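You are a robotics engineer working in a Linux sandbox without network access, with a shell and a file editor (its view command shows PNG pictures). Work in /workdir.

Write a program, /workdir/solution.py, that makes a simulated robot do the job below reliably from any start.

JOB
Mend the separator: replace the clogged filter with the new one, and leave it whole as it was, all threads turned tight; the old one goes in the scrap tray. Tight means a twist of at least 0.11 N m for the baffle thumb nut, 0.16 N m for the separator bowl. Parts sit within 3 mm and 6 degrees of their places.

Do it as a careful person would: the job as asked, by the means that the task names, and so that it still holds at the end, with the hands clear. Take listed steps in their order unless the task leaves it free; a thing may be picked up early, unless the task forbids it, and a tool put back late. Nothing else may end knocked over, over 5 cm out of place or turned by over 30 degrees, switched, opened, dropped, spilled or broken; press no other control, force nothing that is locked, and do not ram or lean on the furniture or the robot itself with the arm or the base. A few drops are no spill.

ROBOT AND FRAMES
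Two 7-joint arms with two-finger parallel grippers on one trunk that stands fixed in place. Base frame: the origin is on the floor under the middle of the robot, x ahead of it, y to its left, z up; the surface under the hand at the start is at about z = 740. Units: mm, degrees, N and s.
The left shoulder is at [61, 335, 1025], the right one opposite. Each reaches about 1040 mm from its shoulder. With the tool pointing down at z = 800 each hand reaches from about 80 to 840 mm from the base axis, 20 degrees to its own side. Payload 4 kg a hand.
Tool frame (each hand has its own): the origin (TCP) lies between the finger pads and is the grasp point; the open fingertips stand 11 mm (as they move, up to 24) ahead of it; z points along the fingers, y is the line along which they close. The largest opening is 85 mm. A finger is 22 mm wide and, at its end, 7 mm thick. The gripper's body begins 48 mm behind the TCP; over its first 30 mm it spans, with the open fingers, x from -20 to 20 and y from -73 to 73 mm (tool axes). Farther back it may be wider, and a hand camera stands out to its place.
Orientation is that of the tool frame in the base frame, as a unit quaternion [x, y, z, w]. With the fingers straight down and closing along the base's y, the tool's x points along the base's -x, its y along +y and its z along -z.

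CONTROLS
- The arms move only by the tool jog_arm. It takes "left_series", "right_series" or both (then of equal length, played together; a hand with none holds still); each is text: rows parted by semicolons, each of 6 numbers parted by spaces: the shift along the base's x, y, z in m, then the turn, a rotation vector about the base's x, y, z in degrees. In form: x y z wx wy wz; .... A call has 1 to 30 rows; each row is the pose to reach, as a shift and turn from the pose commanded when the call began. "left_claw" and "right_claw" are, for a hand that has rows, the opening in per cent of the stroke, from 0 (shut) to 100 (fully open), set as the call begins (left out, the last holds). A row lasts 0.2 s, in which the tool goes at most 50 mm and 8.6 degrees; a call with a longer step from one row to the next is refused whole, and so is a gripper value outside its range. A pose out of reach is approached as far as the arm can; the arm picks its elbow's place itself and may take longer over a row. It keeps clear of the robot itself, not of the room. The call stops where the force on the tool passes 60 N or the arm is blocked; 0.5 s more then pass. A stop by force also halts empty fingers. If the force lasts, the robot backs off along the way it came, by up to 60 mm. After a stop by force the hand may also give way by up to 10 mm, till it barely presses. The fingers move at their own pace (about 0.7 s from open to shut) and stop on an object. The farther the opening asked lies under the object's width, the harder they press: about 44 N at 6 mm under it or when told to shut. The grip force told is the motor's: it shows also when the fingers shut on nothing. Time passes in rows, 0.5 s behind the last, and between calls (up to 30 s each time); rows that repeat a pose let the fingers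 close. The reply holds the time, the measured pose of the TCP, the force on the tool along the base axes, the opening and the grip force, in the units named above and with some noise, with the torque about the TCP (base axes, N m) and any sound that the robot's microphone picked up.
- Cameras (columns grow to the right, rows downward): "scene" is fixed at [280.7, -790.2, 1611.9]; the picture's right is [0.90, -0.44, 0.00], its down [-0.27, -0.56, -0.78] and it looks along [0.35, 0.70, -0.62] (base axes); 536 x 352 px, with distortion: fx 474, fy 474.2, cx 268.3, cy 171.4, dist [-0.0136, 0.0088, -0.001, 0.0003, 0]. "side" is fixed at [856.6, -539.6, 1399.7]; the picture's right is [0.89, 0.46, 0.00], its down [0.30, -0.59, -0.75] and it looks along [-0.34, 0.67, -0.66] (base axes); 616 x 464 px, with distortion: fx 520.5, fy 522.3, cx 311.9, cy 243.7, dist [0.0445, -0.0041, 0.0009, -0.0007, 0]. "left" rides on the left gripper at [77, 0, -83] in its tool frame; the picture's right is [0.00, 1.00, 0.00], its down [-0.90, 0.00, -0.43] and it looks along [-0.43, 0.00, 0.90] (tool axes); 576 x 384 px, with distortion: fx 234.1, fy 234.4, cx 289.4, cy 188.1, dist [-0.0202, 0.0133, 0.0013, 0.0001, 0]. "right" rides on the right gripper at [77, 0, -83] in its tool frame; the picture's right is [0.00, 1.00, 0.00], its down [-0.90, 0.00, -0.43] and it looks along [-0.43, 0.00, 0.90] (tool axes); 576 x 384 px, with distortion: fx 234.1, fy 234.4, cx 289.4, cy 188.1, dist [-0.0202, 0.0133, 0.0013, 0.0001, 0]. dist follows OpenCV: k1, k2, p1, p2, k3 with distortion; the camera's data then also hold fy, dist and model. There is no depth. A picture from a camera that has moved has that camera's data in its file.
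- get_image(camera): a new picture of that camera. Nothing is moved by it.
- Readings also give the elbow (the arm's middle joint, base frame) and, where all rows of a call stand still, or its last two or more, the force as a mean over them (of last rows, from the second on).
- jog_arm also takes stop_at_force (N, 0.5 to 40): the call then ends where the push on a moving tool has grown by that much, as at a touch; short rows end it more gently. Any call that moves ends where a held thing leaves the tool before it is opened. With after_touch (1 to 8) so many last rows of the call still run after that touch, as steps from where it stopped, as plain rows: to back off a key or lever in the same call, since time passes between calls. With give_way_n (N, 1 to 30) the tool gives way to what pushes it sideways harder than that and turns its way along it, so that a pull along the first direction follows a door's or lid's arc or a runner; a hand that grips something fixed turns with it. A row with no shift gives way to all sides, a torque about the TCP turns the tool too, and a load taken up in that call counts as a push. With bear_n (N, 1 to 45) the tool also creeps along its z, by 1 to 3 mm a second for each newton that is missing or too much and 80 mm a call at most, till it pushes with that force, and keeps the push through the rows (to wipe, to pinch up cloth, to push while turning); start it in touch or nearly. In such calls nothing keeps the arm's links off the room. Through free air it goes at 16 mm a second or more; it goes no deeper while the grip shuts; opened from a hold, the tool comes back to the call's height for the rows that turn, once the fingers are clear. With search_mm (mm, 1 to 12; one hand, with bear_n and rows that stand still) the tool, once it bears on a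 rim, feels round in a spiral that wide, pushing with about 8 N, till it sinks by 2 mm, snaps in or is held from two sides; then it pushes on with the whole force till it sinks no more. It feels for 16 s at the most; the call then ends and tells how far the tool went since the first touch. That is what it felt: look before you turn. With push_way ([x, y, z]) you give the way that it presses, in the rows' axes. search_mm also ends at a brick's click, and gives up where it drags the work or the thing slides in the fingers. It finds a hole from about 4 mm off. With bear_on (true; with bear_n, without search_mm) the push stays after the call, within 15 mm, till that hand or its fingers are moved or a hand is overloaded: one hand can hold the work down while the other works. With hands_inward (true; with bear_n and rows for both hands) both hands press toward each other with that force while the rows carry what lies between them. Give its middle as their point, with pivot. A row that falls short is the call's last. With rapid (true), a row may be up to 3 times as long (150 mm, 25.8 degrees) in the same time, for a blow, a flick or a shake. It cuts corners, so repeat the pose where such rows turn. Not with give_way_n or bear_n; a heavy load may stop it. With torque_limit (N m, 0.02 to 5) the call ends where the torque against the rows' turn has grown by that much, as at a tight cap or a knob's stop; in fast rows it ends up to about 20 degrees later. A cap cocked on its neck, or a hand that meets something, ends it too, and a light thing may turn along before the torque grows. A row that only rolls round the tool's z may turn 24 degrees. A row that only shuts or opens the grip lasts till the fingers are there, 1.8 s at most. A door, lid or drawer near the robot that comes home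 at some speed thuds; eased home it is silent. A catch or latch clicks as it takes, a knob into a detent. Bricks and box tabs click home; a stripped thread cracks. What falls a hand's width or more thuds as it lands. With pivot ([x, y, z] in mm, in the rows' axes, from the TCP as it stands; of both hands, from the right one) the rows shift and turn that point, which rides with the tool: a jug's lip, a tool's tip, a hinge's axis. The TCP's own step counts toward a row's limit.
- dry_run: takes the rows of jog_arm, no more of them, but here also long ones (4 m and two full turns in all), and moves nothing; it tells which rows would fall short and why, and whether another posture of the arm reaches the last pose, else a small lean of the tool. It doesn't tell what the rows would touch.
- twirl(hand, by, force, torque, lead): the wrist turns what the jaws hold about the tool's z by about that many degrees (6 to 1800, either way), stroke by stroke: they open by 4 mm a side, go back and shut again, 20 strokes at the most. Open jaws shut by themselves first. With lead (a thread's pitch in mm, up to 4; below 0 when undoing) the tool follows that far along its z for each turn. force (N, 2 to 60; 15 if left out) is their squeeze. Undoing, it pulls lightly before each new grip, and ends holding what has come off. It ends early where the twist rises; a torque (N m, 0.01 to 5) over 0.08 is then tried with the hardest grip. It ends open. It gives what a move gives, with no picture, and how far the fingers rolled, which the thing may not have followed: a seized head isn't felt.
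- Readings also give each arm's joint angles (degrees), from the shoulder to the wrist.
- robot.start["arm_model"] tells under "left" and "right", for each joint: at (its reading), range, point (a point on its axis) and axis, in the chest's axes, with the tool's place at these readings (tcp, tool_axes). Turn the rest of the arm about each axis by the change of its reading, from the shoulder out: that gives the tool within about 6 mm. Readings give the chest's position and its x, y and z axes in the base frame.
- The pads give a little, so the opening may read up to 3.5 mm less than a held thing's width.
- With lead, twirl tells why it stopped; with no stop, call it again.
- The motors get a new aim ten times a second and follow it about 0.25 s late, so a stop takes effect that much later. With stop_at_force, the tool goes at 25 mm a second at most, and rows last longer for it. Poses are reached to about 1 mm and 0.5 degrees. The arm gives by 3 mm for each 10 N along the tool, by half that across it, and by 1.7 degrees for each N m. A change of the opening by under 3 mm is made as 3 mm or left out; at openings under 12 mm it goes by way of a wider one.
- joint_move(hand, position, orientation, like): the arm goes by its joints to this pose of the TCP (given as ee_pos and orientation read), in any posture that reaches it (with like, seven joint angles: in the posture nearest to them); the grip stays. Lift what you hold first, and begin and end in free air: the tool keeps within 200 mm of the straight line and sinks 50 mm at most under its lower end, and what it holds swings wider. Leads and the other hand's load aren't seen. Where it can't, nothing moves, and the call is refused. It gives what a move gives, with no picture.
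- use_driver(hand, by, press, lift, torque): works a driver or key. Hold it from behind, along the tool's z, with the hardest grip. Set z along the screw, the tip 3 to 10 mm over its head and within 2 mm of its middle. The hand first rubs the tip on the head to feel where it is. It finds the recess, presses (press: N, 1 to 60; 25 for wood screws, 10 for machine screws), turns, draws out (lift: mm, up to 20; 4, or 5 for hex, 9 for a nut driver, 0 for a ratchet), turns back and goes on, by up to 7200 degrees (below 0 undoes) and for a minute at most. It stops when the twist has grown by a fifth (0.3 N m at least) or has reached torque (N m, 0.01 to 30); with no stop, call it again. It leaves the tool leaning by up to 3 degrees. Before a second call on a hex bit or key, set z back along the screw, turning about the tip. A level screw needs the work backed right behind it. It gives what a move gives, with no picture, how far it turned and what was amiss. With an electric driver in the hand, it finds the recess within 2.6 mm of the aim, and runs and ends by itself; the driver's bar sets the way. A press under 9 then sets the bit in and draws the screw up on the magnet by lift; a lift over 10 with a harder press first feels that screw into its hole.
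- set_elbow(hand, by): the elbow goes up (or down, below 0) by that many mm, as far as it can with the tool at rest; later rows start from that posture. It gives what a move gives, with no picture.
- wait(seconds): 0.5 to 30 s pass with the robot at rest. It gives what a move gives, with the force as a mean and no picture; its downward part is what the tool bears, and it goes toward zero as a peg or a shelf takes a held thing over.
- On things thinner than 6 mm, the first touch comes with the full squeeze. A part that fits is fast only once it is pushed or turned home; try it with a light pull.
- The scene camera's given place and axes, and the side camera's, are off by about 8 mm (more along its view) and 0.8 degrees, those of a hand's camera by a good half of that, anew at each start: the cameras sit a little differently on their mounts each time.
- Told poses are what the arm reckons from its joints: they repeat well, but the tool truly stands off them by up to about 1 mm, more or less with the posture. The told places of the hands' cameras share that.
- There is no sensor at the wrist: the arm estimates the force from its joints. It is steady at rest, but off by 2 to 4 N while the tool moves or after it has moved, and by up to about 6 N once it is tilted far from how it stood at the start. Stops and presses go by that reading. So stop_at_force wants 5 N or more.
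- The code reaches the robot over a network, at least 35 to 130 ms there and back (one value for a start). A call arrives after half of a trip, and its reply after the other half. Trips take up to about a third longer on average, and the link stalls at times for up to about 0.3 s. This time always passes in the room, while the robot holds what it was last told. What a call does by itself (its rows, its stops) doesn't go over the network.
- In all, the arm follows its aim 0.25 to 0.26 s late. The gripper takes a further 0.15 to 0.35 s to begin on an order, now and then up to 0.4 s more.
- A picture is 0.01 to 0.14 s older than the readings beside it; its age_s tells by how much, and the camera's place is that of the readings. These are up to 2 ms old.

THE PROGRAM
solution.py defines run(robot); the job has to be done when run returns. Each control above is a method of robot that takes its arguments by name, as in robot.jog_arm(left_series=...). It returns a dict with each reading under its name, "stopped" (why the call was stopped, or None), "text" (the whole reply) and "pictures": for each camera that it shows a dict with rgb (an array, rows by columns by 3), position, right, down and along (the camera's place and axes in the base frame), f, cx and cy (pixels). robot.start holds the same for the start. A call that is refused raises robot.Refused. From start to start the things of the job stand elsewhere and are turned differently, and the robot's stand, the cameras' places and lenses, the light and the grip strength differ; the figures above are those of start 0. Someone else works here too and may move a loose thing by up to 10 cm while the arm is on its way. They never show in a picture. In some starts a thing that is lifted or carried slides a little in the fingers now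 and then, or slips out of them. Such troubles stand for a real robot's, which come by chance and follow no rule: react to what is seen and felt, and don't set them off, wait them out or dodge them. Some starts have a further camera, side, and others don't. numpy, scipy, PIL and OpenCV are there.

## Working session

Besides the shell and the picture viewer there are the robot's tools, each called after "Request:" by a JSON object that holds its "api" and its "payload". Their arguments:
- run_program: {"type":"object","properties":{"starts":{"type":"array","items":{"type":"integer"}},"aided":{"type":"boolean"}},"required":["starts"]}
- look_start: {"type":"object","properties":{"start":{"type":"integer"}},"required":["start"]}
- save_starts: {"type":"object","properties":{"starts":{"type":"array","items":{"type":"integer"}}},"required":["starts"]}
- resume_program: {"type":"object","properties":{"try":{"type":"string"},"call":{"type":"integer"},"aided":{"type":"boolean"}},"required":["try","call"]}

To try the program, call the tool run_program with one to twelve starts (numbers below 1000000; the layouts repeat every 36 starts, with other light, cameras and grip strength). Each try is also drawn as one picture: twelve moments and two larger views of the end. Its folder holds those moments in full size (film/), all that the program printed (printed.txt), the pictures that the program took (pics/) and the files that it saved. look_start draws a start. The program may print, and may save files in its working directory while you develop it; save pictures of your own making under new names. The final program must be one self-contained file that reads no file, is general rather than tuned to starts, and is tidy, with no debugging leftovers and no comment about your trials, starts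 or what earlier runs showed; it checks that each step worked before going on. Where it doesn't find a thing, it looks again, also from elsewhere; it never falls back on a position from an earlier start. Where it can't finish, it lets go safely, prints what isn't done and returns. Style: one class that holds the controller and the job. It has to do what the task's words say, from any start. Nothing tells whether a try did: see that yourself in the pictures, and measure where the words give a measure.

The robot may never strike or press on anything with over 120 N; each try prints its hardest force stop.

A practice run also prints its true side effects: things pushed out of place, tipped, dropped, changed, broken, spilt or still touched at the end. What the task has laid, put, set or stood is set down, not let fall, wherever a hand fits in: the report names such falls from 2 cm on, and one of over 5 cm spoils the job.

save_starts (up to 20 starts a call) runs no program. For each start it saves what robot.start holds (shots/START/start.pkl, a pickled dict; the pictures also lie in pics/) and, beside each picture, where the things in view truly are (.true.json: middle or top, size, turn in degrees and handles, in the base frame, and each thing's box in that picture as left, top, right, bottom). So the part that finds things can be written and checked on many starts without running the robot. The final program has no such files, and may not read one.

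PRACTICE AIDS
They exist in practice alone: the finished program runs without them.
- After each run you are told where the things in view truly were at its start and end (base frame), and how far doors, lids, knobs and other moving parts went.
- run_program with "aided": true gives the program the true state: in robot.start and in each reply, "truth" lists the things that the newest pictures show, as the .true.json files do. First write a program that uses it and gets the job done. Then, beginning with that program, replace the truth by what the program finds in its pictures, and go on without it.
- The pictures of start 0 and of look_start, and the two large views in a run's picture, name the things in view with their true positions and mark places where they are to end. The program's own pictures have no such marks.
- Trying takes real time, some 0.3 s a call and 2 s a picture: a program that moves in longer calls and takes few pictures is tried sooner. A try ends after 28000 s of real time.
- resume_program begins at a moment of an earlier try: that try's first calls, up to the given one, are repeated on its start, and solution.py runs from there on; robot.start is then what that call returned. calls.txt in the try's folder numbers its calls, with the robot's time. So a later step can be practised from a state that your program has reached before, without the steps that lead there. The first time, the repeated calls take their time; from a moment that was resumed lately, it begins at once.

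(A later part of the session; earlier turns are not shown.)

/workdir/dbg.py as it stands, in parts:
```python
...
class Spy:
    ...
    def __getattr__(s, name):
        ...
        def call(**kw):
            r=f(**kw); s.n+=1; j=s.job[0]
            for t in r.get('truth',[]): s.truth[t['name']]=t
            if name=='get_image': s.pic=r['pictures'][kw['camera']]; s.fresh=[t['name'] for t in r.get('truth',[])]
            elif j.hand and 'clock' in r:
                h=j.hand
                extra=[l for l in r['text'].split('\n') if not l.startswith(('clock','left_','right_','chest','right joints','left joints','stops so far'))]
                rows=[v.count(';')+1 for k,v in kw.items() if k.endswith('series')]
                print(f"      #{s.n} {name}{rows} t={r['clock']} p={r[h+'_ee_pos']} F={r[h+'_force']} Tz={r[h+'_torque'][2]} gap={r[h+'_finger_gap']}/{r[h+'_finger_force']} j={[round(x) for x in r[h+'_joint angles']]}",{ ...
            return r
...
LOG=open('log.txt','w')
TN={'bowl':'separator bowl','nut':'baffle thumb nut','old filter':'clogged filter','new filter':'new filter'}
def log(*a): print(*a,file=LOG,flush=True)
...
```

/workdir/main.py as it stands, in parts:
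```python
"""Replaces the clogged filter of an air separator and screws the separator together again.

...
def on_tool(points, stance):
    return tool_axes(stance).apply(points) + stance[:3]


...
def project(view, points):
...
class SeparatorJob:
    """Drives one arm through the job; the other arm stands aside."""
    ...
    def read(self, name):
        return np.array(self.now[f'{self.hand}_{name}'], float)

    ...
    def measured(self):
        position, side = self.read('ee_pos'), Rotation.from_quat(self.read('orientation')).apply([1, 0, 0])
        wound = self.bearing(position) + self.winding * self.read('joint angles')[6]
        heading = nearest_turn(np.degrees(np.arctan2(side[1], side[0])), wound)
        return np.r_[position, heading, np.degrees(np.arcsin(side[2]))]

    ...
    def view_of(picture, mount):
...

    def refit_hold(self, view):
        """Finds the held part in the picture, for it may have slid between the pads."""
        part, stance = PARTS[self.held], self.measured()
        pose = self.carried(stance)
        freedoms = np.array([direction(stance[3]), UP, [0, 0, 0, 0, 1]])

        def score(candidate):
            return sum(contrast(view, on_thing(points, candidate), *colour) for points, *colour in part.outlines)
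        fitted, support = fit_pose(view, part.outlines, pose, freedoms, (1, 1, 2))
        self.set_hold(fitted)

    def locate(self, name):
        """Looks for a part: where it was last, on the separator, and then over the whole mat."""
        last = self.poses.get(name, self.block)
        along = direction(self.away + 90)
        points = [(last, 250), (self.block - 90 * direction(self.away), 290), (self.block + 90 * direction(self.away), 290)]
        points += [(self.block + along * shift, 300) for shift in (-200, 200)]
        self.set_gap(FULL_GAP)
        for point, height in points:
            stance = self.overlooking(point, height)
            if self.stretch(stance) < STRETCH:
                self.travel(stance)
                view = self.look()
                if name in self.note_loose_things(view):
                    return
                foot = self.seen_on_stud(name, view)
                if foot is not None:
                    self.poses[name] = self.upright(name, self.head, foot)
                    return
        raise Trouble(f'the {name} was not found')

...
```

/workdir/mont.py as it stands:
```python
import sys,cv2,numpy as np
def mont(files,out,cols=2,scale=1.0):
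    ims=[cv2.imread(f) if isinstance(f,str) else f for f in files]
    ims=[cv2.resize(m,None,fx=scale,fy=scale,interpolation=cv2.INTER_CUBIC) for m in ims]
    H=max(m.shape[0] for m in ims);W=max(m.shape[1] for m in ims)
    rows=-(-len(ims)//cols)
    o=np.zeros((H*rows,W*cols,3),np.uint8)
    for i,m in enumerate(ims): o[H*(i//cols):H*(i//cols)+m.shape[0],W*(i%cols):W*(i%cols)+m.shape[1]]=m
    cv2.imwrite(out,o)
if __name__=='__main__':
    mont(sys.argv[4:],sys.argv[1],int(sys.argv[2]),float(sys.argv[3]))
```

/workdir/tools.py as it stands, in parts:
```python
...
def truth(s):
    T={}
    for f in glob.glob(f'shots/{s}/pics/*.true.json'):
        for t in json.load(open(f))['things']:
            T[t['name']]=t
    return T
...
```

```bash
cd /workdir; cat > lg.sh <<'E'
#!/bin/bash
# lg.sh run from to : condensed log
f=runs/$1/log.txt
awk -v a=${2:-0} -v b=${3:-9999} '{ if (match($0,/^ +#[0-9]+/)) {n=substr($1,2)+0}; if (n>=a && n<=b) print }' $f | sed -E "s/ j=\[[^]]*\]//; s/np\.float64//g; s/array//g; s/the force on the tool changed.*/F/; s/ +/ /g; s/'(right|left)_claw'/claw/; s/([0-9]\.[0-9]{2})[0-9]+/\1/g" | cut -c1-${W:-200}
E
chmod +x lg.sh; ./lg.sh 016_start1 70 | grep -v "^ #.* wait" | tail -n +60
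```

```text
< land [748.0] None 
< park ['nut'] None 
> scrap ['old filter'] call 122
> take_off ['old filter'] call 122
 #123 jog_arm[1] t=274.4 p=[564.7, -152.3, 788.4] F=[0.9, 1.9, -2.6] Tz=0.02 gap=34.4/0.2 {claw: 40.0} 
 #124 jog_arm[1] t=275.2 p=[565.7, -152.2, 794.5] F=[-0.8, 1.9, -3.2] Tz=0.1 gap=34.4/0.1 {} 
 #125 jog_arm[7] t=277.2 p=[664.9, -150.7, 859.9] F=[-0.1, -0.8, -0.8] Tz=0.09 gap=34.4/0.1 {} 
 #127 jog_arm[7] t=280.2 p=[665.2, -151.0, 824.9] F=[-0.5, -1.1, -0.4] Tz=0.49 gap=34.4/0.0 {'stop_at_force': 10} 
 #129 jog_arm[1] t=282.7 p=[665.3, -150.8, 825.5] F=[-0.2, -0.2, -1.1] Tz=0.42 gap=21.2/33.5 {claw: 14.11} 
< take ['old filter'] None (([ 0.11, -0. , 18.5 ]), (-0.3))
 #130 jog_arm[3] t=283.9 p=[665.4, -150.9, 834.7] F=[-1.1, 1.2, -3.1] Tz=0.24 gap=21.2/33.8 {} 
 LOOK 132 [ 665.1 -150.7 834.1 14.7 -0.36] [('bowl', [566.0, -52.0, 783.0], 0), ('nut', [566.0, -152.0, 754.0], 0), ('old filter', [665.0, -151.0, 816.0], 0), ('new filter', [645.0, -240.0, 761.0], 0)
< head_rise [10] 1.0 
 #133 jog_arm[4] t=286.4 p=[665.4, -151.1, 870.6] F=[0.7, 1.0, -2.4] Tz=0.19 gap=21.2/33.7 {} 
< take_off ['old filter'] None 
> set_down [752.0] call 133
 LOOK 135 [ 665.4 -151.2 869.9 14.7 -0.36] [('bowl', [566.0, -52.0, 783.0], 0), ('nut', [566.0, -152.0, 754.0], 0), ('old filter', [665.0, -151.0, 849.0], 0), ('new filter', [645.0, -240.0, 761.0], 0)
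< refit_hold [] None ('old filter', ([8.27, 0. , 9.8 ]), (12.9), ([ 673.34, -149.12, 860.05, 14.7 , 13.29]))
 #136 jog_arm[15] t=291.3 p=[655.7, 76.6, 792.4] F=[-0.2, 0.3, -1.0] Tz=0.28 gap=21.2/33.4 {} 
< set_down [752.0] [655.74 76.03 772.7 -0.14 12.94] 
 LOOK 138 [655.7 76.3 792.4 -0.16 12.86] [('bowl', [566.0, -52.0, 783.0], 0), ('nut', [566.0, -152.0, 754.0], 0), ('old filter', [660.0, 76.0, 773.0], 13), ('new filter', [645.0, -240.0, 761.0], 0)]
> land [752.0] call 138
 #139 jog_arm[4] t=293.9 p=[656.1, 76.5, 787.0] F=[0.0, -0.2, 0.1] Tz=0.23 gap=21.2/33.5 {'stop_at_force': 7} ["stopped in row 4 (right hand): F
 #140 jog_arm[13] t=295.5 p=[656.4, 76.7, 787.0] F=[0.2, 0.0, -0.2] Tz=0.26 gap=21.2/34.0 {'stop_at_force': 6} ["stopped in row 5 (right hand): F
< lower [(19.26)] True 766.22
 #141 jog_arm[1] t=296.7 p=[656.3, 76.7, 787.0] F=[0.0, -0.2, -0.6] Tz=0.25 gap=34.4/0.0 {claw: 40.0} 
 #142 jog_arm[2] t=297.7 p=[655.9, 76.2, 808.3] F=[0.8, -0.3, -2.9] Tz=0.22 gap=34.4/0.1 {} 
< land [752.0] None 
 #143 jog_arm[1] t=298.6 p=[656.1, 76.1, 818.6] F=[0.0, -0.9, -0.6] Tz=0.39 gap=34.4/0.0 {} 
 #144 jog_arm[6] t=300.4 p=[584.8, 75.7, 863.8] F=[0.1, 0.4, -0.5] Tz=0.18 gap=34.4/0.0 {} 
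 LOOK 146 [584.9 75.6 863.4 -0.14 20.04] [('bowl', [566.0, -52.0, 783.0], 0), ('nut', [566.0, -152.0, 754.0], 0), ('old filter', [664.0, 76.0, 765.0], 0), ('new filter', [645.0, -240.0, 761.0], 0)]
< scrap ['old filter'] None 
> fetch ['new filter'] call 146
> pick_from_mat ['new filter'] call 146
< plan_grip ['new filter'] [ 645.62 -240.66 779.24 29.86 0. ] 
 #147 jog_arm[1] t=302.4 p=[585.0, 75.6, 863.5] F=[0.1, 0.4, -0.6] Tz=0.18 gap=34.4/0.0 {claw: 40.0} 
 #148 jog_arm[18] t=306.6 p=[645.7, -241.8, 813.7] F=[-1.4, 1.1, -1.0] Tz=0.21 gap=34.4/0.0 {} 
 LOOK 150 [ 645.7 -241.6 814.1 29.66 0.14] [('bowl', [566.0, -52.0, 783.0], 0), ('nut', [566.0, -152.0, 754.0], 0), ('old filter', [664.0, 76.0, 765.0], 0), ('new filter', [645.0, -240.0, 761.0], 0)]
< note_loose_things [] ['nut', 'new filter'] ({'new filter': ([ 645.25, -240.84, 761. , 0. , 0. ]), 'bowl': ([566.08, -51.82, 783.25, 0. , 0. ]), 'nut': ([ 567.66, -153.54, 754. , 0. , 0. ]), 'old fil
 #151 jog_arm[1] t=309.2 p=[644.4, -241.2, 813.9] F=[-1.0, 0.6, -1.1] Tz=0.17 gap=34.4/0.0 {} 
 #153 jog_arm[1] t=311.1 p=[646.1, -241.0, 814.5] F=[-0.9, 0.7, -1.2] Tz=0.19 gap=34.4/0.1 {} 
 #155 jog_arm[8] t=314.3 p=[644.8, -240.5, 778.9] F=[1.2, 0.2, 2.0] Tz=0.21 gap=34.4/0.1 {'stop_at_force': 8} 
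 LOOK 158 [ 645. -240.6 779.1 29.66 0.14] [('bowl', [566.0, -52.0, 783.0], 0), ('nut', [566.0, -152.0, 754.0], 0), ('old filter', [664.0, 76.0, 765.0], 0), ('new filter', [645.0, -240.0, 761.0], 0)]
 #159 jog_arm[1] t=318.0 p=[645.0, -240.6, 779.1] F=[1.3, 0.2, 1.9] Tz=0.2 gap=22.0/34.7 {claw: 14.11} 
< take ['new filter'] None (([-0.11, -0.06, 18.1 ]), (0.1))
 LOOK 161 [ 645. -240.6 779.1 29.66 0.14] [('bowl', [566.0, -52.0, 783.0], 0), ('nut', [566.0, -152.0, 754.0], 0), ('old filter', [664.0, 76.0, 765.0], 0), ('new filter', [645.0, -240.0, 761.0], 0)]
< refit_hold [] None ('new filter', ([-3.58, -0. , 22.04]), (-7.3), ([ 641.93, -242.35, 757.05, 29.66, -7.43]))
< pick_from_mat ['new filter'] True 
< fetch ['new filter'] None 
> lay_on ['new filter'] call 161
 #162 jog_arm[1] t=320.1 p=[644.9, -240.7, 797.3] F=[-0.3, -1.3, 0.8] Tz=0.08 gap=22.0/34.9 {} 
 #163 jog_arm[10] t=322.7 p=[670.9, -148.4, 871.5] F=[-2.5, -0.7, -2.8] Tz=0.12 gap=22.0/34.7 {} 
 LOOK 165 [ 670.8 -148.4 871.6 29.88 -7.4 ] [('bowl', [566.0, -52.0, 783.0], 0), ('nut', [566.0, -152.0, 754.0], 0), ('old filter', [664.0, 76.0, 765.0], 0), ('new filter', [669.0, -149.0, 854.0], 8)]
< refind_head [] None [ 665.06 -151.29 784. 89.83 0. ]
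< refit_hold [] None ('new filter', ([-3.45, -0. , 22.2 ]), (-7.3), ([ 665.35, -151.53, 850.03, 29.88, 0.12]))
 #166 jog_arm[1] t=324.7 p=[670.9, -148.2, 869.6] F=[-1.8, -0.7, -3.2] Tz=0.12 gap=22.0/34.9 {} 
 #168 jog_arm[1] t=326.6 p=[670.2, -149.2, 869.8] F=[-0.7, 0.1, -3.3] Tz=0.11 gap=22.0/34.8 {'stop_at_force': 7} 
 #169 jog_arm[1] t=327.3 p=[670.5, -149.2, 868.8] F=[-0.5, -0.3, -3.5] Tz=0.08 gap=22.0/34.8 {} 
 #170 jog_arm[1] t=328.1 p=[670.4, -149.2, 868.7] F=[-0.6, -0.2, -3.4] Tz=0.08 gap=22.0/35.3 {} 
 #172 jog_arm[1] t=330.0 p=[670.1, -147.3, 869.2] F=[-0.9, -0.7, -2.6] Tz=0.18 gap=22.0/34.2 {} 
 #174 jog_arm[1] t=331.9 p=[670.5, -148.8, 869.5] F=[-1.1, 0.5, -2.6] Tz=0.2 gap=22.0/34.9 {} 
 #176 jog_arm[1] t=333.8 p=[670.4, -147.9, 868.6] F=[-0.4, 0.3, -3.0] Tz=0.15 gap=22.0/35.5 {} 
 #178 jog_arm[24] t=337.3 p=[670.5, -147.9, 861.0] F=[-0.9, 0.1, -1.8] Tz=0.16 gap=22.0/34.7 {'stop_at_force': 6} ["stopped in row 9 (right hand): F
< lower [(44.46)] True 826.36
 #179 jog_arm[1] t=338.0 p=[670.6, -147.9, 869.6] F=[-0.3, 1.1, -3.6] Tz=0.02 gap=22.0/35.2 {} 
 #180 jog_arm[1] t=338.8 p=[672.2, -148.4, 869.5] F=[-0.4, 0.4, -4.1] Tz=0.06 gap=22.0/34.7 {} 
 #182 jog_arm[1] t=340.7 p=[671.2, -148.1, 868.1] F=[-1.3, 0.3, -3.9] Tz=0.05 gap=22.0/34.8 {} 
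 #184 jog_arm[1] t=342.5 p=[672.7, -148.4, 869.2] F=[-1.7, 0.8, -3.0] Tz=0.09 gap=22.0/35.0 {} 
 #186 jog_arm[1] t=344.4 p=[671.3, -148.3, 867.9] F=[-1.3, 0.9, -2.9] Tz=0.11 gap=22.0/34.9 {} 
 #188 jog_arm[1] t=346.2 p=[671.8, -148.6, 869.9] F=[-1.1, -0.2, -3.0] Tz=0.04 gap=22.0/34.8 {} 
 #190 jog_arm[24] t=349.7 p=[671.8, -148.3, 862.1] F=[-2.2, -0.6, -0.2] Tz=0.16 gap=22.0/35.0 {'stop_at_force': 6} ["stopped in row 9 (right hand): F
< lower [(45.10)] True 827.49
 #191 jog_arm[1] t=350.5 p=[672.0, -148.1, 868.4] F=[-1.8, 1.3, -2.1] Tz=0.01 gap=22.0/35.0 {} 
 #192 jog_arm[1] t=351.3 p=[670.9, -146.8, 869.0] F=[-1.2, 0.8, -2.3] Tz=0.01 gap=22.0/34.9 {} 
 #194 jog_arm[24] t=354.6 p=[671.1, -146.8, 861.9] F=[-1.0, 1.1, 0.3] Tz=0.22 gap=22.0/34.1 {'stop_at_force': 6} ["stopped in row 8 (right hand): F
< lower [(44.11)] True 827.31
 #195 jog_arm[1] t=355.4 p=[670.4, -146.9, 869.0] F=[-1.4, 0.6, -1.6] Tz=0.11 gap=22.0/34.7 {} 
 #196 jog_arm[1] t=356.1 p=[670.1, -148.0, 868.6] F=[-1.3, 0.5, -1.2] Tz=0.14 gap=22.0/34.6 {} 
 #198 jog_arm[1] t=358.0 p=[669.2, -146.4, 869.6] F=[-1.2, 0.2, -1.3] Tz=0.12 gap=22.0/34.8 {} 
 #200 jog_arm[1] t=359.9 p=[670.0, -147.2, 869.4] F=[-1.7, 0.6, -1.2] Tz=0.23 gap=22.0/34.6 {} 
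 #202 jog_arm[24] t=363.4 p=[670.0, -147.8, 861.2] F=[-0.4, -0.4, 0.1] Tz=0.14 gap=22.0/34.6 {'stop_at_force': 6} ["stopped in row 9 (right hand): F
< lower [(44.88)] True 826.55
 #203 jog_arm[1] t=364.1 p=[669.7, -147.5, 868.7] F=[0.0, 0.7, -1.9] Tz=0.14 gap=22.0/34.7 {} 
 #204 jog_arm[1] t=364.9 p=[669.6, -147.4, 868.5] F=[-0.4, 0.1, -1.5] Tz=0.11 gap=22.0/35.0 {} 
 #206 jog_arm[1] t=366.8 p=[668.4, -148.4, 870.1] F=[-0.1, 0.0, -1.2] Tz=0.07 gap=22.0/34.9 {} 
 #208 jog_arm[1] t=368.8 p=[669.6, -148.9, 868.4] F=[-0.9, -0.3, -0.1] Tz=0.09 gap=22.0/34.3 {} 
 #210 jog_arm[1] t=370.6 p=[669.6, -147.5, 868.7] F=[-1.0, -0.6, 0.2] Tz=0.04 gap=22.0/34.3 {} 
 #212 jog_arm[1] t=372.5 p=[668.8, -148.1, 869.9] F=[-0.7, 0.0, -0.4] Tz=0.12 gap=22.0/34.4 {} 
 #214 jog_arm[24] t=378.9 p=[669.5, -148.2, 835.6] F=[-1.0, -0.3, 2.0] Tz=0.31 gap=22.0/34.8 {'stop_at_force': 6} 
 #215 jog_arm[6] t=380.7 p=[669.2, -148.5, 826.4] F=[-0.9, -0.6, 1.8] Tz=0.44 gap=22.0/34.8 {'stop_at_force': 6} 
< lower [(44.78)] False 791.81
 #216 jog_arm[1] t=381.9 p=[668.6, -148.8, 824.3] F=[-0.1, 0.0, -2.2] Tz=0.35 gap=33.7/0.0 {claw: 40.0} 
< lay_on ['new filter'] None 
 #217 jog_arm[2] t=383.1 p=[669.1, -147.8, 850.4] F=[0.3, 0.2, -2.7] Tz=0.33 gap=33.7/0.1 {} 
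 LOOK 219 [ 669. -148.2 849.5 29.98 -7.28] [('bowl', [566.0, -52.0, 783.0], 0), ('nut', [566.0, -152.0, 754.0], 0), ('old filter', [664.0, 76.0, 765.0], 0), ('new filter', [666.0, -150.0, 807.0], 0)]
< seen_on_stud ['new filter'] None 
> fetch ['nut'] call 219
> pick_from_mat ['nut'] call 219
< plan_grip ['nut'] [ 567.66 -153.54 773.51 29.86 0. ] 
 #220 jog_arm[1] t=385.3 p=[669.0, -148.2, 849.5] F=[0.3, 0.1, -2.6] Tz=0.32 gap=37.6/0.0 {claw: 44.70} 
 #221 jog_arm[1] t=386.1 p=[668.0, -148.4, 865.2] F=[-0.3, -0.6, -1.6] Tz=0.29 gap=37.6/0.1 {} 
 #222 jog_arm[8] t=388.3 p=[567.3, -153.3, 808.8] F=[-1.0, -0.5, -0.7] Tz=0.24 gap=37.6/0.0 {} 
 LOOK 224 [ 567.3 -153.5 808.4 30.02 -0.16] [('bowl', [566.0, -52.0, 783.0], 0), ('nut', [566.0, -152.0, 754.0], 0), ('old filter', [664.0, 76.0, 765.0], 0), ('new filter', [666.0, -150.0, 807.0], 0)]
< note_loose_things [] ['bowl', 'nut'] ({'bowl': ([566.17, -54.11, 783.25, 0. , 0. ]), 'nut': ([ 566.4 , -152.95, 754. , 0. , 0. ]), 'old filter': ([666.63, 76.68, 765. , 0. , 0. ]), 'new filter': ([ 
 #225 jog_arm[1] t=390.8 p=[566.3, -153.1, 808.6] F=[-1.3, -0.8, -1.2] Tz=0.26 gap=37.6/0.0 {} 
 #227 jog_arm[7] t=393.9 p=[566.5, -152.5, 773.7] F=[0.0, -1.3, -1.0] Tz=0.25 gap=37.6/0.0 {'stop_at_force': 8} 
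 LOOK 230 [ 566.6 -152.6 773.6 29.91 0.08] [('bowl', [566.0, -52.0, 783.0], 0), ('nut', [566.0, -152.0, 754.0], 0), ('old filter', [664.0, 76.0, 765.0], 0), ('new filter', [666.0, -150.0, 807.0], 0)]
 #231 jog_arm[1] t=397.5 p=[566.6, -152.6, 773.5] F=[-0.1, -1.2, -1.1] Tz=0.25 gap=25.9/37.0 {claw: 18.82} 
< take ['nut'] None (([-0.37, -0.25, 19.5 ]), (0.1))
 LOOK 233 [ 566.6 -152.6 773.5 29.91 0.08] [('bowl', [566.0, -52.0, 783.0], 0), ('nut', [566.0, -153.0, 754.0], 0), ('old filter', [664.0, 76.0, 765.0], 0), ('new filter', [666.0, -150.0, 807.0], 0)]
< refit_hold [] None ('nut', ([ 8.42, -0. , 6.97]), (-19.1), ([ 573.9 , -148.4 , 766.55, 29.91, -19.19]))
< pick_from_mat ['nut'] True 
< fetch ['nut'] None 
> lay_on ['nut'] call 233
 #234 jog_arm[1] t=399.5 p=[565.8, -153.0, 785.8] F=[-0.5, 0.1, -3.4] Tz=0.05 gap=25.9/37.4 {} 
 #235 jog_arm[9] t=401.9 p=[662.9, -156.5, 863.2] F=[-0.5, 0.7, -3.0] Tz=0.23 gap=25.9/37.2 {} 
 LOOK 237 [ 662.8 -156.7 863.4 74.36 -18.99] [('bowl', [566.0, -52.0, 783.0], 0), ('nut', [661.0, -163.0, 845.0], 19), ('old filter', [664.0, 76.0, 765.0], 0), ('new filter', [666.0, -150.0, 807.0], 0
< refind_head [] None [ 665.27 -151.15 784. 89.67 0. ]
< refit_hold [] None ('nut', ([12.79, -0. , -0.02]), (-27.9), ([ 666.06, -145.05, 859.26, 74.36, -8.87]))
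 #238 jog_arm[2] t=404.1 p=[661.4, -161.5, 846.7] F=[0.1, 0.3, -1.1] Tz=0.1 gap=25.9/37.4 {} 
 #240 jog_arm[1] t=405.9 p=[662.6, -162.3, 847.0] F=[-0.6, 0.6, -2.3] Tz=0.18 gap=25.9/37.6 {} 
 #242 jog_arm[1] t=407.8 p=[662.6, -162.3, 847.1] F=[-0.7, 0.7, -2.2] Tz=0.19 gap=25.9/37.7 {'stop_at_force': 7} 
 #243 jog_arm[1] t=408.6 p=[662.6, -162.2, 846.1] F=[-0.8, 0.8, -2.4] Tz=0.2 gap=25.9/37.3 {} 
 #244 jog_arm[1] t=409.3 p=[662.6, -162.2, 846.2] F=[-0.6, 0.9, -2.4] Tz=0.21 gap=25.9/37.6 {} 
 #246 jog_arm[8] t=412.6 p=[662.2, -163.2, 835.8] F=[-1.8, 0.0, -2.3] Tz=0.32 gap=25.9/37.5 {'stop_at_force': 6} 
< lower [(10.68)] False 823.83
 #247 jog_arm[1] t=413.8 p=[662.2, -162.8, 835.6] F=[-1.7, 0.7, -2.5] Tz=0.33 gap=37.6/0.0 {claw: 44.70} 
< lay_on ['nut'] None 
> tighten ['nut'] call 247
 #248 jog_arm[1] t=415.3 p=[662.3, -162.6, 869.1] F=[-1.6, 0.4, -0.8] Tz=0.32 gap=37.6/0.2 {} 
 #249 jog_arm[5] t=417.7 p=[665.5, -151.3, 867.4] F=[-1.0, -0.5, -0.4] Tz=0.13 gap=37.6/0.0 {} ['heard: thud']
 #251 jog_arm[3] t=419.9 p=[664.6, -151.6, 853.0] F=[0.0, -0.5, -1.0] Tz=0.12 gap=37.6/0.0 {'stop_at_force': 10} 
 #253 jog_arm[1] t=421.8 p=[666.3, -150.8, 853.6] F=[-0.4, 0.5, -0.7] Tz=0.1 gap=37.6/0.1 {} 
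 #255 jog_arm[1] t=423.6 p=[664.2, -151.4, 852.1] F=[-1.3, 0.3, -0.8] Tz=0.1 gap=37.6/0.1 {} 
 #257 jog_arm[1] t=425.5 p=[666.1, -150.6, 853.4] F=[-2.3, 0.1, -1.5] Tz=0.13 gap=37.6/0.0 {} 
 #259 jog_arm[1] t=427.3 p=[665.4, -151.6, 853.0] F=[-2.4, -0.3, -0.7] Tz=0.12 gap=37.6/0.1 {} 
 #261 jog_arm[1] t=429.2 p=[665.4, -151.7, 853.0] F=[-2.4, -0.4, -0.6] Tz=0.1 gap=37.6/0.0 {claw: 42.35} 
 #262 jog_arm[5] t=431.3 p=[665.1, -151.1, 852.9] F=[-1.1, 0.6, -1.3] Tz=0.27 gap=37.6/0.0 {} 
 #263 jog_arm[1] t=432.9 p=[665.2, -151.2, 852.8] F=[-1.1, 0.3, -1.4] Tz=0.25 gap=15.7/0.2 {claw: 18.82} 
Traceback (most recent call last):
 File "solution.py", line 1041, in run
 try: DEV(job) if 'DEV' in globals() else job.run()
 ~~~~~~~^^
 File "solution.py", line 980, in run
 self.tighten(name)
 ~~~~~~~~~~~~^^^^^^
 File "solution.py", line 1026, in g
 r=f(self,*a,**k)
 File "solution.py", line 958, in tighten
 raise Trouble(f'the {name} is not on the separator')
<run_path>.Trouble: the nut is not on the separator
```

View /workdir/runs/016_start1/film.png

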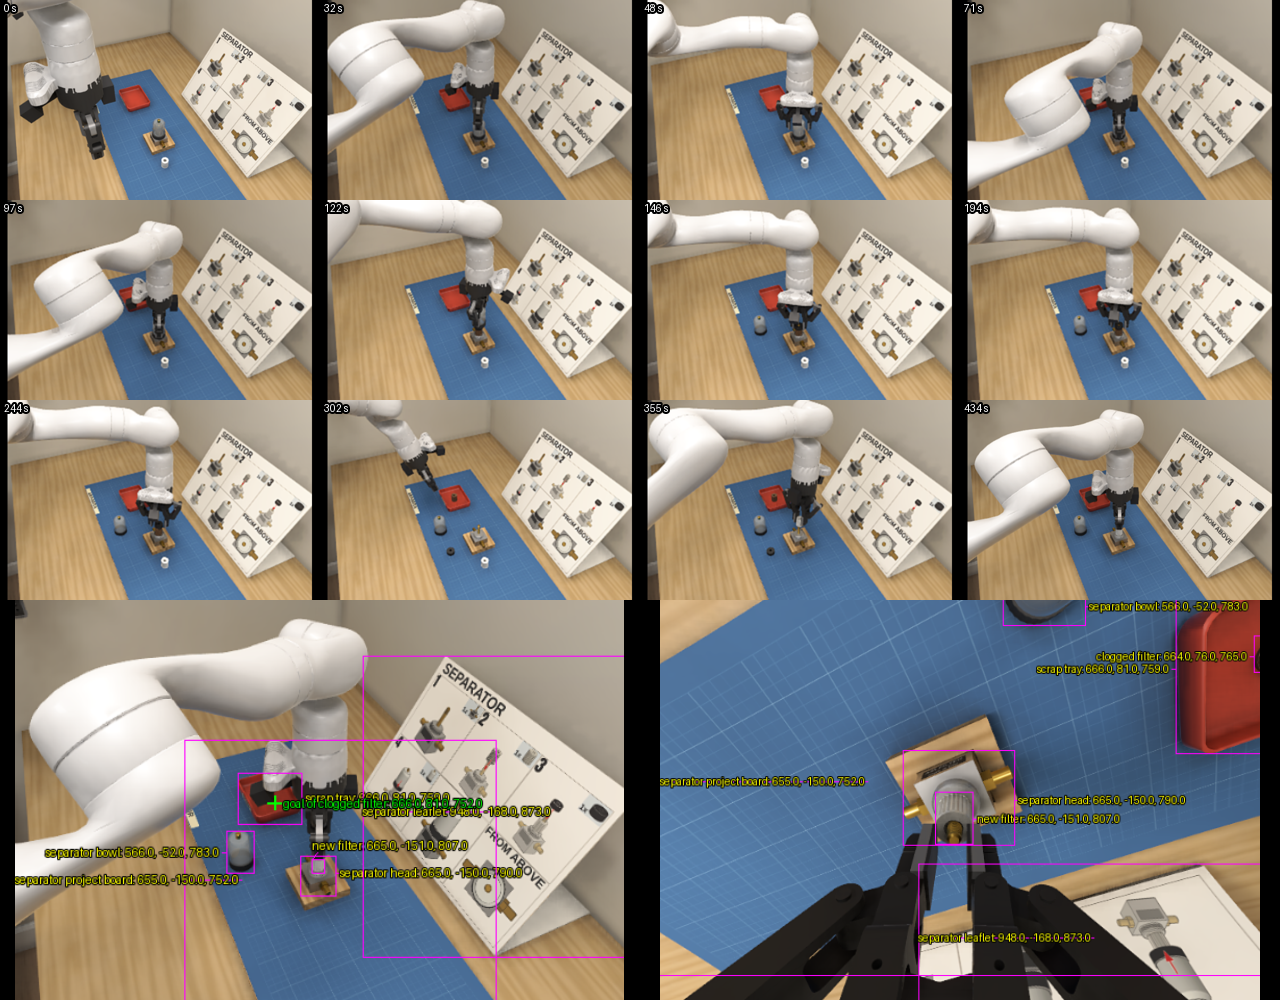

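```bash
cd /workdir; cat > lk.py <<'E'
import pickle, glob, sys, numpy as np, cv2, importlib
import main
from main import *
from mont import mont
np.set_printoptions(precision=2, suppress=True, linewidth=220)
TN={'bowl':'separator bowl','nut':'baffle thumb nut','old filter':'clogged filter','new filter':'new filter'}
class U(pickle.Unpickler):
    def find_class(s,m,n):
        try: return super().find_class(m,n)
        except Exception: return getattr(main,n)
def load(f):
    d=U(open(f,'rb')).load()
    pic=d['pic']; pic['rgb']=cv2.imdecode(pic['rgb'],cv2.IMREAD_COLOR)
    job=SeparatorJob.__new__(SeparatorJob); job.__dict__.update(d['state'])
    view=job.view_of(pic,job.mount)
    return Record(job=job,view=view,pic=pic,truth={k:d['truth'].get(n) for k,n in TN.items()},alltruth=d['truth'],stack=d['stack'],f=f)
def crop(rgb,c,h=70,z=3,polys=()):
    x,y=int(c[0]),int(c[1]); P=200
    im=cv2.copyMakeBorder(rgb,P,P,P,P,cv2.BORDER_CONSTANT)[P+y-h:P+y+h,P+x-h:P+x+h]
    im=cv2.resize(im,None,fx=z,fy=z,interpolation=cv2.INTER_CUBIC)
    for p,col in polys:
        q=(cv2.convexHull(p.astype(np.float32))[:,0]-[x-h,y-h]+0.5)*z-0.5
        cv2.polylines(im,[np.round(q*8).astype(np.int32)],True,col,1,cv2.LINE_AA,3)
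    return im
def sheet(ims,out,cols):
    h=max(i.shape[0] for i in ims); w=max(i.shape[1] for i in ims)
    R=(len(ims)+cols-1)//cols; S=np.zeros((R*h,cols*w,3),np.uint8)
    for k,i in enumerate(ims): S[k//cols*h:k//cols*h+i.shape[0],k%cols*w:k%cols*w+i.shape[1]]=i
    cv2.imwrite(out,S[...,::-1])
def label(im,t): cv2.putText(im,t,(3,14),0,0.45,(255,255,0),1,cv2.LINE_AA); return im
E
python3 - <<'E'
from lk import *
ims=[]
for f in sorted(glob.glob('runs/016_start[01]/look*.pkl')):
    d=load(f); j=d.job
    if j.held:
        c=project(d.view,on_tool([[0,0,10]],j.measured()))[0]
        ims.append(label(crop(d.pic['rgb'],c,60,2.5),f[5:-4]+j.held))
print(len(ims)); sheet(ims,'pics/held.png',5)
E
```

```text
15
```

View /workdir/pics/held.png

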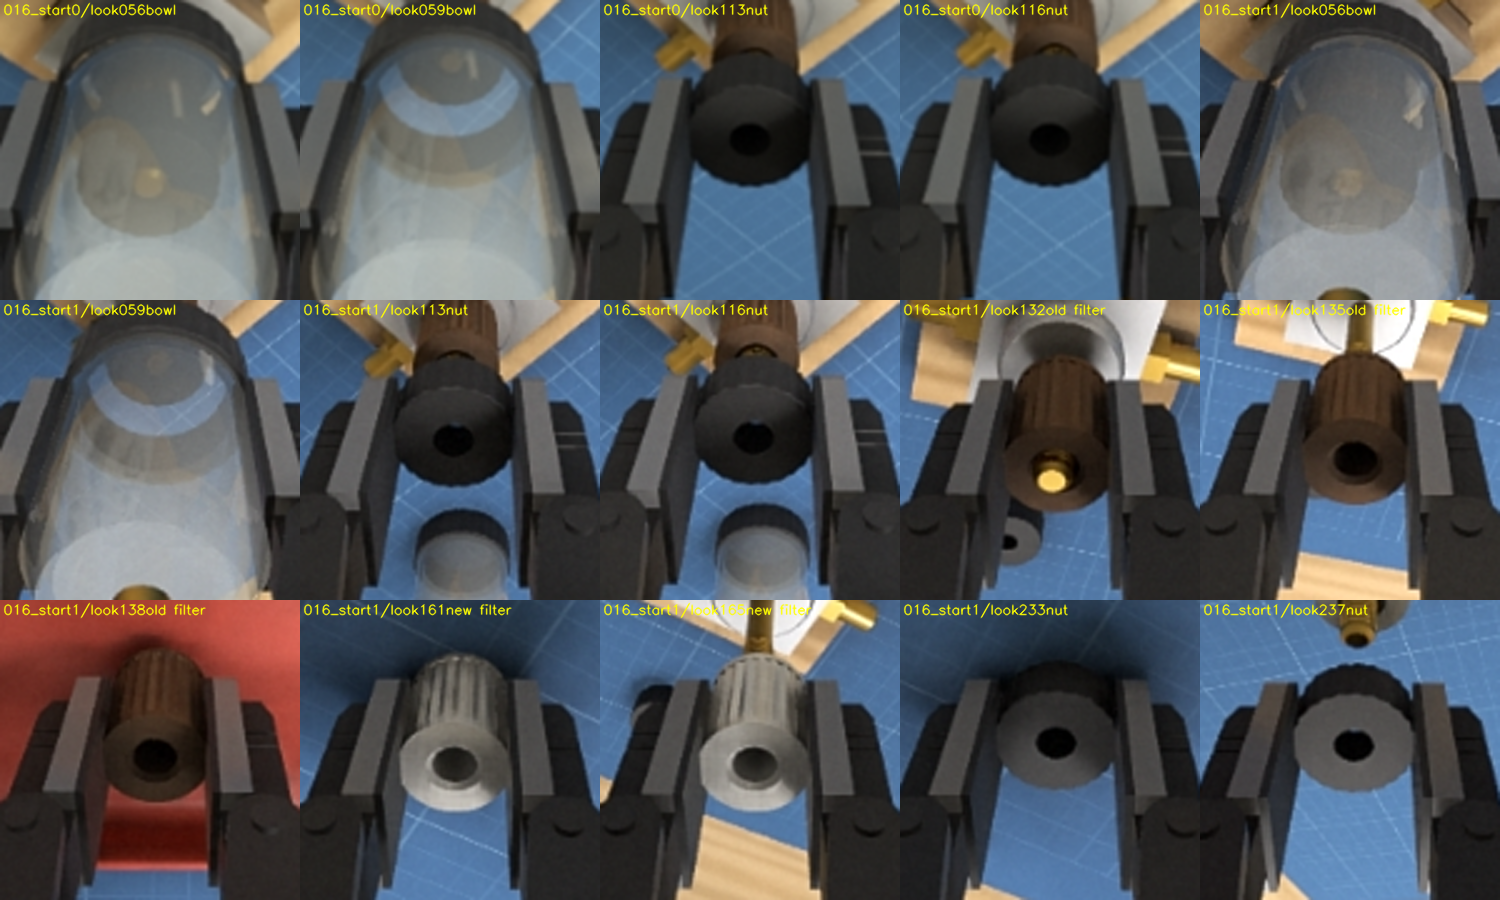

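```bash
cd /workdir; python3 - <<'E'
s=open('main.py').read()
a=s.index('    def refit_hold'); b=s.index('    def locate')
s=s[:a]+'''    def refit_hold(self, view):
        pass

'''+s[b:]
open('main.py','w').write(s)
s=open('dbg.py').read()
s=s.replace('''                rows=[v.count''','''                if j.held and TN[j.held] in s.truth:
                    t=s.truth[TN[j.held]]; o=Rotation.from_quat(r[h+'_orientation']).inv().apply(np.array(t['centre'])-r[h+'_ee_pos'])-j.hold.offset
                    extra=[f"HOLD {j.held[:3]} {np.round(o,1)} tilt {t['tilt']}"]+extra
                rows=[v.count''')
open('dbg.py','w').write(s)
E
cat main.py dbg.py > solution.py
```

```text
(no output)
```

Request:
{"api": "run_program", "payload": {"starts": [0,1,2,3,4,5,6,7], "aided": true}}

```text
start 0: the program ran to its end; ended at 989 s after 612 calls; force stops 0; side effects: none; picture: runs/017_start0/film.png
truly, at the start (base frame, mm): new filter middle [693.0, -164.0, 761.0], turned 58.0 degrees; baffle thumb nut middle [665.0, -50.0, 826.0], turned -90.0 degrees; separator bowl middle [665.0, -50.0, 820.0], turned -90.0 degrees; clogged filter middle [665.0, -50.0, 807.0], turned -90.0 degrees; trap scrap top [665.0, 180.0, 752.0], turned -90.0 degrees; scrap tray middle [665.0, 180.0, 759.0], turned -90.0 degrees; separator head middle [665.0, -50.0, 790.0], turned -90.0 degrees; separator project board middle [655.0, -50.0, 752.0], turned -90.0 degrees
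truly, at the end (base frame, mm): new filter middle [665.0, -49.0, 807.0], turned 65.0 degrees; baffle thumb nut middle [665.0, -49.0, 826.0], turned -157.0 degrees; separator bowl middle [665.0, -49.0, 820.0], turned -46.0 degrees; clogged filter middle [669.0, 183.0, 765.0], turned -104.0 degrees; trap scrap top [665.0, 181.0, 752.0], turned -90.0 degrees; separator head middle [665.0, -49.0, 790.0], turned -91.0 degrees; separator project board middle [655.0, -49.0, 752.0], turned -90.0 degrees; scrap tray middle [665.0, 181.0, 759.0], turned -90.0 degrees; separator leaflet middle [933.0, -10.0, 873.0], turned -86.0 degrees
cpu 9

start 1: the program ran to its end; ended at 458 s after 263 calls; force stops 0; side effects: none; picture: runs/017_start1/film.png
truly, at the start (base frame, mm): new filter middle [645.0, -240.0, 761.0], turned -147.0 degrees; baffle thumb nut middle [665.0, -150.0, 826.0], turned -90.0 degrees; separator bowl middle [665.0, -150.0, 820.0], turned -90.0 degrees; clogged filter middle [665.0, -150.0, 807.0], turned -90.0 degrees; trap scrap top [665.0, 80.0, 752.0], turned -90.0 degrees; scrap tray middle [665.0, 80.0, 759.0], turned -90.0 degrees; separator head middle [665.0, -150.0, 790.0], turned -90.0 degrees; separator project board middle [655.0, -150.0, 752.0], turned -90.0 degrees
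truly, at the end (base frame, mm): new filter middle [665.0, -150.0, 807.0], turned -147.0 degrees; baffle thumb nut middle [665.0, -150.0, 831.0], turned 4.0 degrees; separator bowl middle [567.0, -52.0, 783.0], turned -48.0 degrees; clogged filter middle [667.0, 77.0, 765.0], turned -29.0 degrees; trap scrap top [665.0, 80.0, 752.0], turned -90.0 degrees; separator head middle [665.0, -150.0, 790.0], turned -90.0 degrees; separator project board middle [655.0, -150.0, 752.0], turned -90.0 degrees; scrap tray middle [665.0, 80.0, 759.0], turned -90.0 degrees; separator leaflet middle [948.0, -168.0, 873.0], turned -90.0 degrees
k.py", line 53, in _answer
Refused: row 2 steps farther than a row can; nothing moved

cpu 5

start 2: the program ran to its end; ended at 423 s after 244 calls; force stops 0; side effects: none; picture: runs/017_start2/film.png
truly, at the start (base frame, mm): new filter middle [699.0, -308.0, 761.0], turned -21.0 degrees; baffle thumb nut middle [715.0, -100.0, 826.0], turned -90.0 degrees; separator bowl middle [715.0, -100.0, 820.0], turned -90.0 degrees; clogged filter middle [715.0, -100.0, 807.0], turned -90.0 degrees; trap scrap top [715.0, 130.0, 752.0], turned -90.0 degrees; scrap tray middle [715.0, 130.0, 759.0], turned -90.0 degrees; separator head middle [715.0, -100.0, 790.0], turned -90.0 degrees; separator project board middle [705.0, -100.0, 752.0], turned -90.0 degrees
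truly, at the end (base frame, mm): new filter middle [714.0, -100.0, 807.0], turned -6.0 degrees; baffle thumb nut middle [715.0, -100.0, 833.0], turned 94.0 degrees; separator bowl middle [682.0, -221.0, 783.0], turned -54.0 degrees; clogged filter middle [720.0, 132.0, 765.0], turned -14.0 degrees; trap scrap top [715.0, 131.0, 752.0], turned -90.0 degrees; separator head middle [715.0, -100.0, 790.0], turned -90.0 degrees; separator project board middle [705.0, -100.0, 752.0], turned -90.0 degrees; scrap tray middle [715.0, 131.0, 759.0], turned -90.0 degrees; separator leaflet middle [975.0, -118.0, 873.0], turned -89.0 degrees
k.py", line 53, in _answer
Refused: row 2 steps farther than a row can; nothing moved

cpu 6

start 3: the program ran to its end; ended at 1336 s after 907 calls; force stops 0; side effects: none; picture: runs/017_start3/film.png
truly, at the start (base frame, mm): new filter middle [748.0, -313.0, 761.0], turned 71.0 degrees; baffle thumb nut middle [715.0, -150.0, 826.0], turned -90.0 degrees; separator bowl middle [715.0, -150.0, 820.0], turned -90.0 degrees; clogged filter middle [715.0, -150.0, 807.0], turned -90.0 degrees; trap scrap top [715.0, 80.0, 752.0], turned -90.0 degrees; scrap tray middle [715.0, 80.0, 759.0], turned -90.0 degrees
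truly, at the end (base frame, mm): new filter middle [715.0, -151.0, 807.0], turned 85.0 degrees; baffle thumb nut middle [715.0, -151.0, 826.0], turned -51.0 degrees; separator bowl middle [715.0, -151.0, 820.0], turned -64.0 degrees; clogged filter middle [717.0, 77.0, 765.0], turned -15.0 degrees; trap scrap top [715.0, 80.0, 752.0], turned -90.0 degrees; separator head middle [715.0, -151.0, 790.0], turned -91.0 degrees; separator project board middle [705.0, -151.0, 752.0], turned -90.0 degrees; scrap tray middle [715.0, 80.0, 759.0], turned -90.0 degrees; separator leaflet middle [982.0, -136.0, 873.0], turned -90.0 degrees
cpu 7

start 4: the program ran to its end; ended at 1051 s after 697 calls; force stops 0; side effects: none; picture: runs/017_start4/film.png
truly, at the start (base frame, mm): new filter middle [682.0, -142.0, 761.0], turned 15.0 degrees; baffle thumb nut middle [615.0, -100.0, 826.0], turned -90.0 degrees; separator bowl middle [615.0, -100.0, 820.0], turned -90.0 degrees; clogged filter middle [615.0, -100.0, 807.0], turned -90.0 degrees; trap scrap top [615.0, 130.0, 752.0], turned -90.0 degrees; scrap tray middle [615.0, 130.0, 759.0], turned -90.0 degrees; separator head middle [615.0, -100.0, 790.0], turned -90.0 degrees; separator project board middle [605.0, -100.0, 752.0], turned -90.0 degrees
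truly, at the end (base frame, mm): new filter middle [614.0, -100.0, 807.0], turned 25.0 degrees; baffle thumb nut middle [614.0, -100.0, 826.0], turned -24.0 degrees; separator bowl middle [614.0, -100.0, 820.0], turned -65.0 degrees; clogged filter middle [614.0, 129.0, 765.0], turned -92.0 degrees; trap scrap top [615.0, 131.0, 752.0], turned -90.0 degrees; separator head middle [614.0, -100.0, 790.0], turned -91.0 degrees; separator project board middle [604.0, -100.0, 752.0], turned -90.0 degrees; scrap tray middle [615.0, 131.0, 759.0], turned -90.0 degrees; separator leaflet middle [893.0, -151.0, 873.0], turned -90.0 degrees
cpu 8

start 5: the program ran to its end; ended at 303 s after 147 calls; force stops 0; side effects: none; picture: runs/017_start5/film.png
truly, at the start (base frame, mm): new filter middle [714.0, 50.0, 761.0], turned -76.0 degrees; baffle thumb nut middle [615.0, 50.0, 826.0], turned -90.0 degrees; separator bowl middle [615.0, 50.0, 820.0], turned -90.0 degrees; clogged filter middle [615.0, 50.0, 807.0], turned -90.0 degrees; trap scrap top [615.0, 280.0, 752.0], turned -90.0 degrees; scrap tray middle [615.0, 280.0, 759.0], turned -90.0 degrees; separator head middle [615.0, 50.0, 790.0], turned -90.0 degrees; separator project board middle [605.0, 50.0, 752.0], turned -90.0 degrees
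truly, at the end (base frame, mm): new filter middle [714.0, 50.0, 761.0], turned -76.0 degrees; baffle thumb nut middle [525.0, 139.0, 754.0], turned -15.0 degrees; separator bowl middle [582.0, -71.0, 783.0], turned -54.0 degrees; clogged filter middle [619.0, 280.0, 765.0], turned -30.0 degrees; trap scrap top [615.0, 281.0, 752.0], turned -90.0 degrees; scrap tray middle [615.0, 281.0, 759.0], turned -90.0 degrees; separator head middle [615.0, 50.0, 790.0], turned -90.0 degrees; separator project board middle [605.0, 50.0, 752.0], turned -90.0 degrees; separator leaflet middle [882.0, 48.0, 873.0], turned -90.0 degrees
 raise Trouble('the arm could not get to where it had to')
<run_path>.Trouble: the arm could not get to where it had to

cpu 3

start 6: the program ran to its end; ended at 774 s after 484 calls; force stops 0; side effects: none; picture: runs/017_start6/film.png
truly, at the start (base frame, mm): new filter middle [767.0, -262.0, 761.0], turned 150.0 degrees; baffle thumb nut middle [715.0, -100.0, 826.0], turned -90.0 degrees; separator bowl middle [715.0, -100.0, 820.0], turned -90.0 degrees; clogged filter middle [715.0, -100.0, 807.0], turned -90.0 degrees; trap scrap top [715.0, 130.0, 752.0], turned -90.0 degrees; separator head middle [715.0, -100.0, 790.0], turned -90.0 degrees; scrap tray middle [715.0, 130.0, 759.0], turned -90.0 degrees; separator project board middle [705.0, -100.0, 752.0], turned -90.0 degrees
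truly, at the end (base frame, mm): new filter middle [714.0, -100.0, 807.0], turned 149.0 degrees; baffle thumb nut middle [714.0, -100.0, 828.0], turned 168.0 degrees; separator bowl middle [680.0, -221.0, 783.0], turned -55.0 degrees; clogged filter middle [718.0, 130.0, 765.0], turned -29.0 degrees; trap scrap top [714.0, 130.0, 752.0], turned -90.0 degrees; separator head middle [714.0, -100.0, 790.0], turned -90.0 degrees; separator project board middle [704.0, -100.0, 752.0], turned -90.0 degrees; scrap tray middle [714.0, 130.0, 759.0], turned -90.0 degrees; separator leaflet middle [984.0, -85.0, 873.0], turned -88.0 degrees
9, in fetch
    raise Trouble(f'the {name} could not be picked up')
<run_path>.Trouble: the bowl could not be picked up

cpu 8

start 7: the program ran to its end; ended at 866 s after 537 calls; force stops 0; side effects: none; picture: runs/017_start7/film.png
truly, at the start (base frame, mm): new filter middle [677.0, -14.0, 761.0], turned 134.0 degrees; baffle thumb nut middle [615.0, 0.0, 826.0], turned -90.0 degrees; separator bowl middle [615.0, 0.0, 820.0], turned -90.0 degrees; clogged filter middle [615.0, 0.0, 807.0], turned -90.0 degrees; trap scrap top [615.0, 230.0, 752.0], turned -90.0 degrees; separator head middle [615.0, 0.0, 790.0], turned -90.0 degrees; separator project board middle [605.0, 0.0, 752.0], turned -90.0 degrees; scrap tray middle [615.0, 230.0, 759.0], turned -90.0 degrees
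truly, at the end (base frame, mm): new filter middle [614.0, -1.0, 807.0], turned 165.0 degrees; baffle thumb nut middle [614.0, 0.0, 831.0], turned 102.0 degrees; separator bowl middle [614.0, 0.0, 820.0], turned -39.0 degrees; clogged filter middle [619.0, 230.0, 765.0], turned -43.0 degrees; trap scrap top [614.0, 230.0, 752.0], turned -90.0 degrees; separator head middle [614.0, 0.0, 790.0], turned -91.0 degrees; separator project board middle [604.0, 0.0, 752.0], turned -90.0 degrees; scrap tray middle [614.0, 230.0, 759.0], turned -90.0 degrees; separator leaflet middle [891.0, 1.0, 873.0], turned -88.0 degrees
cpu 8
```

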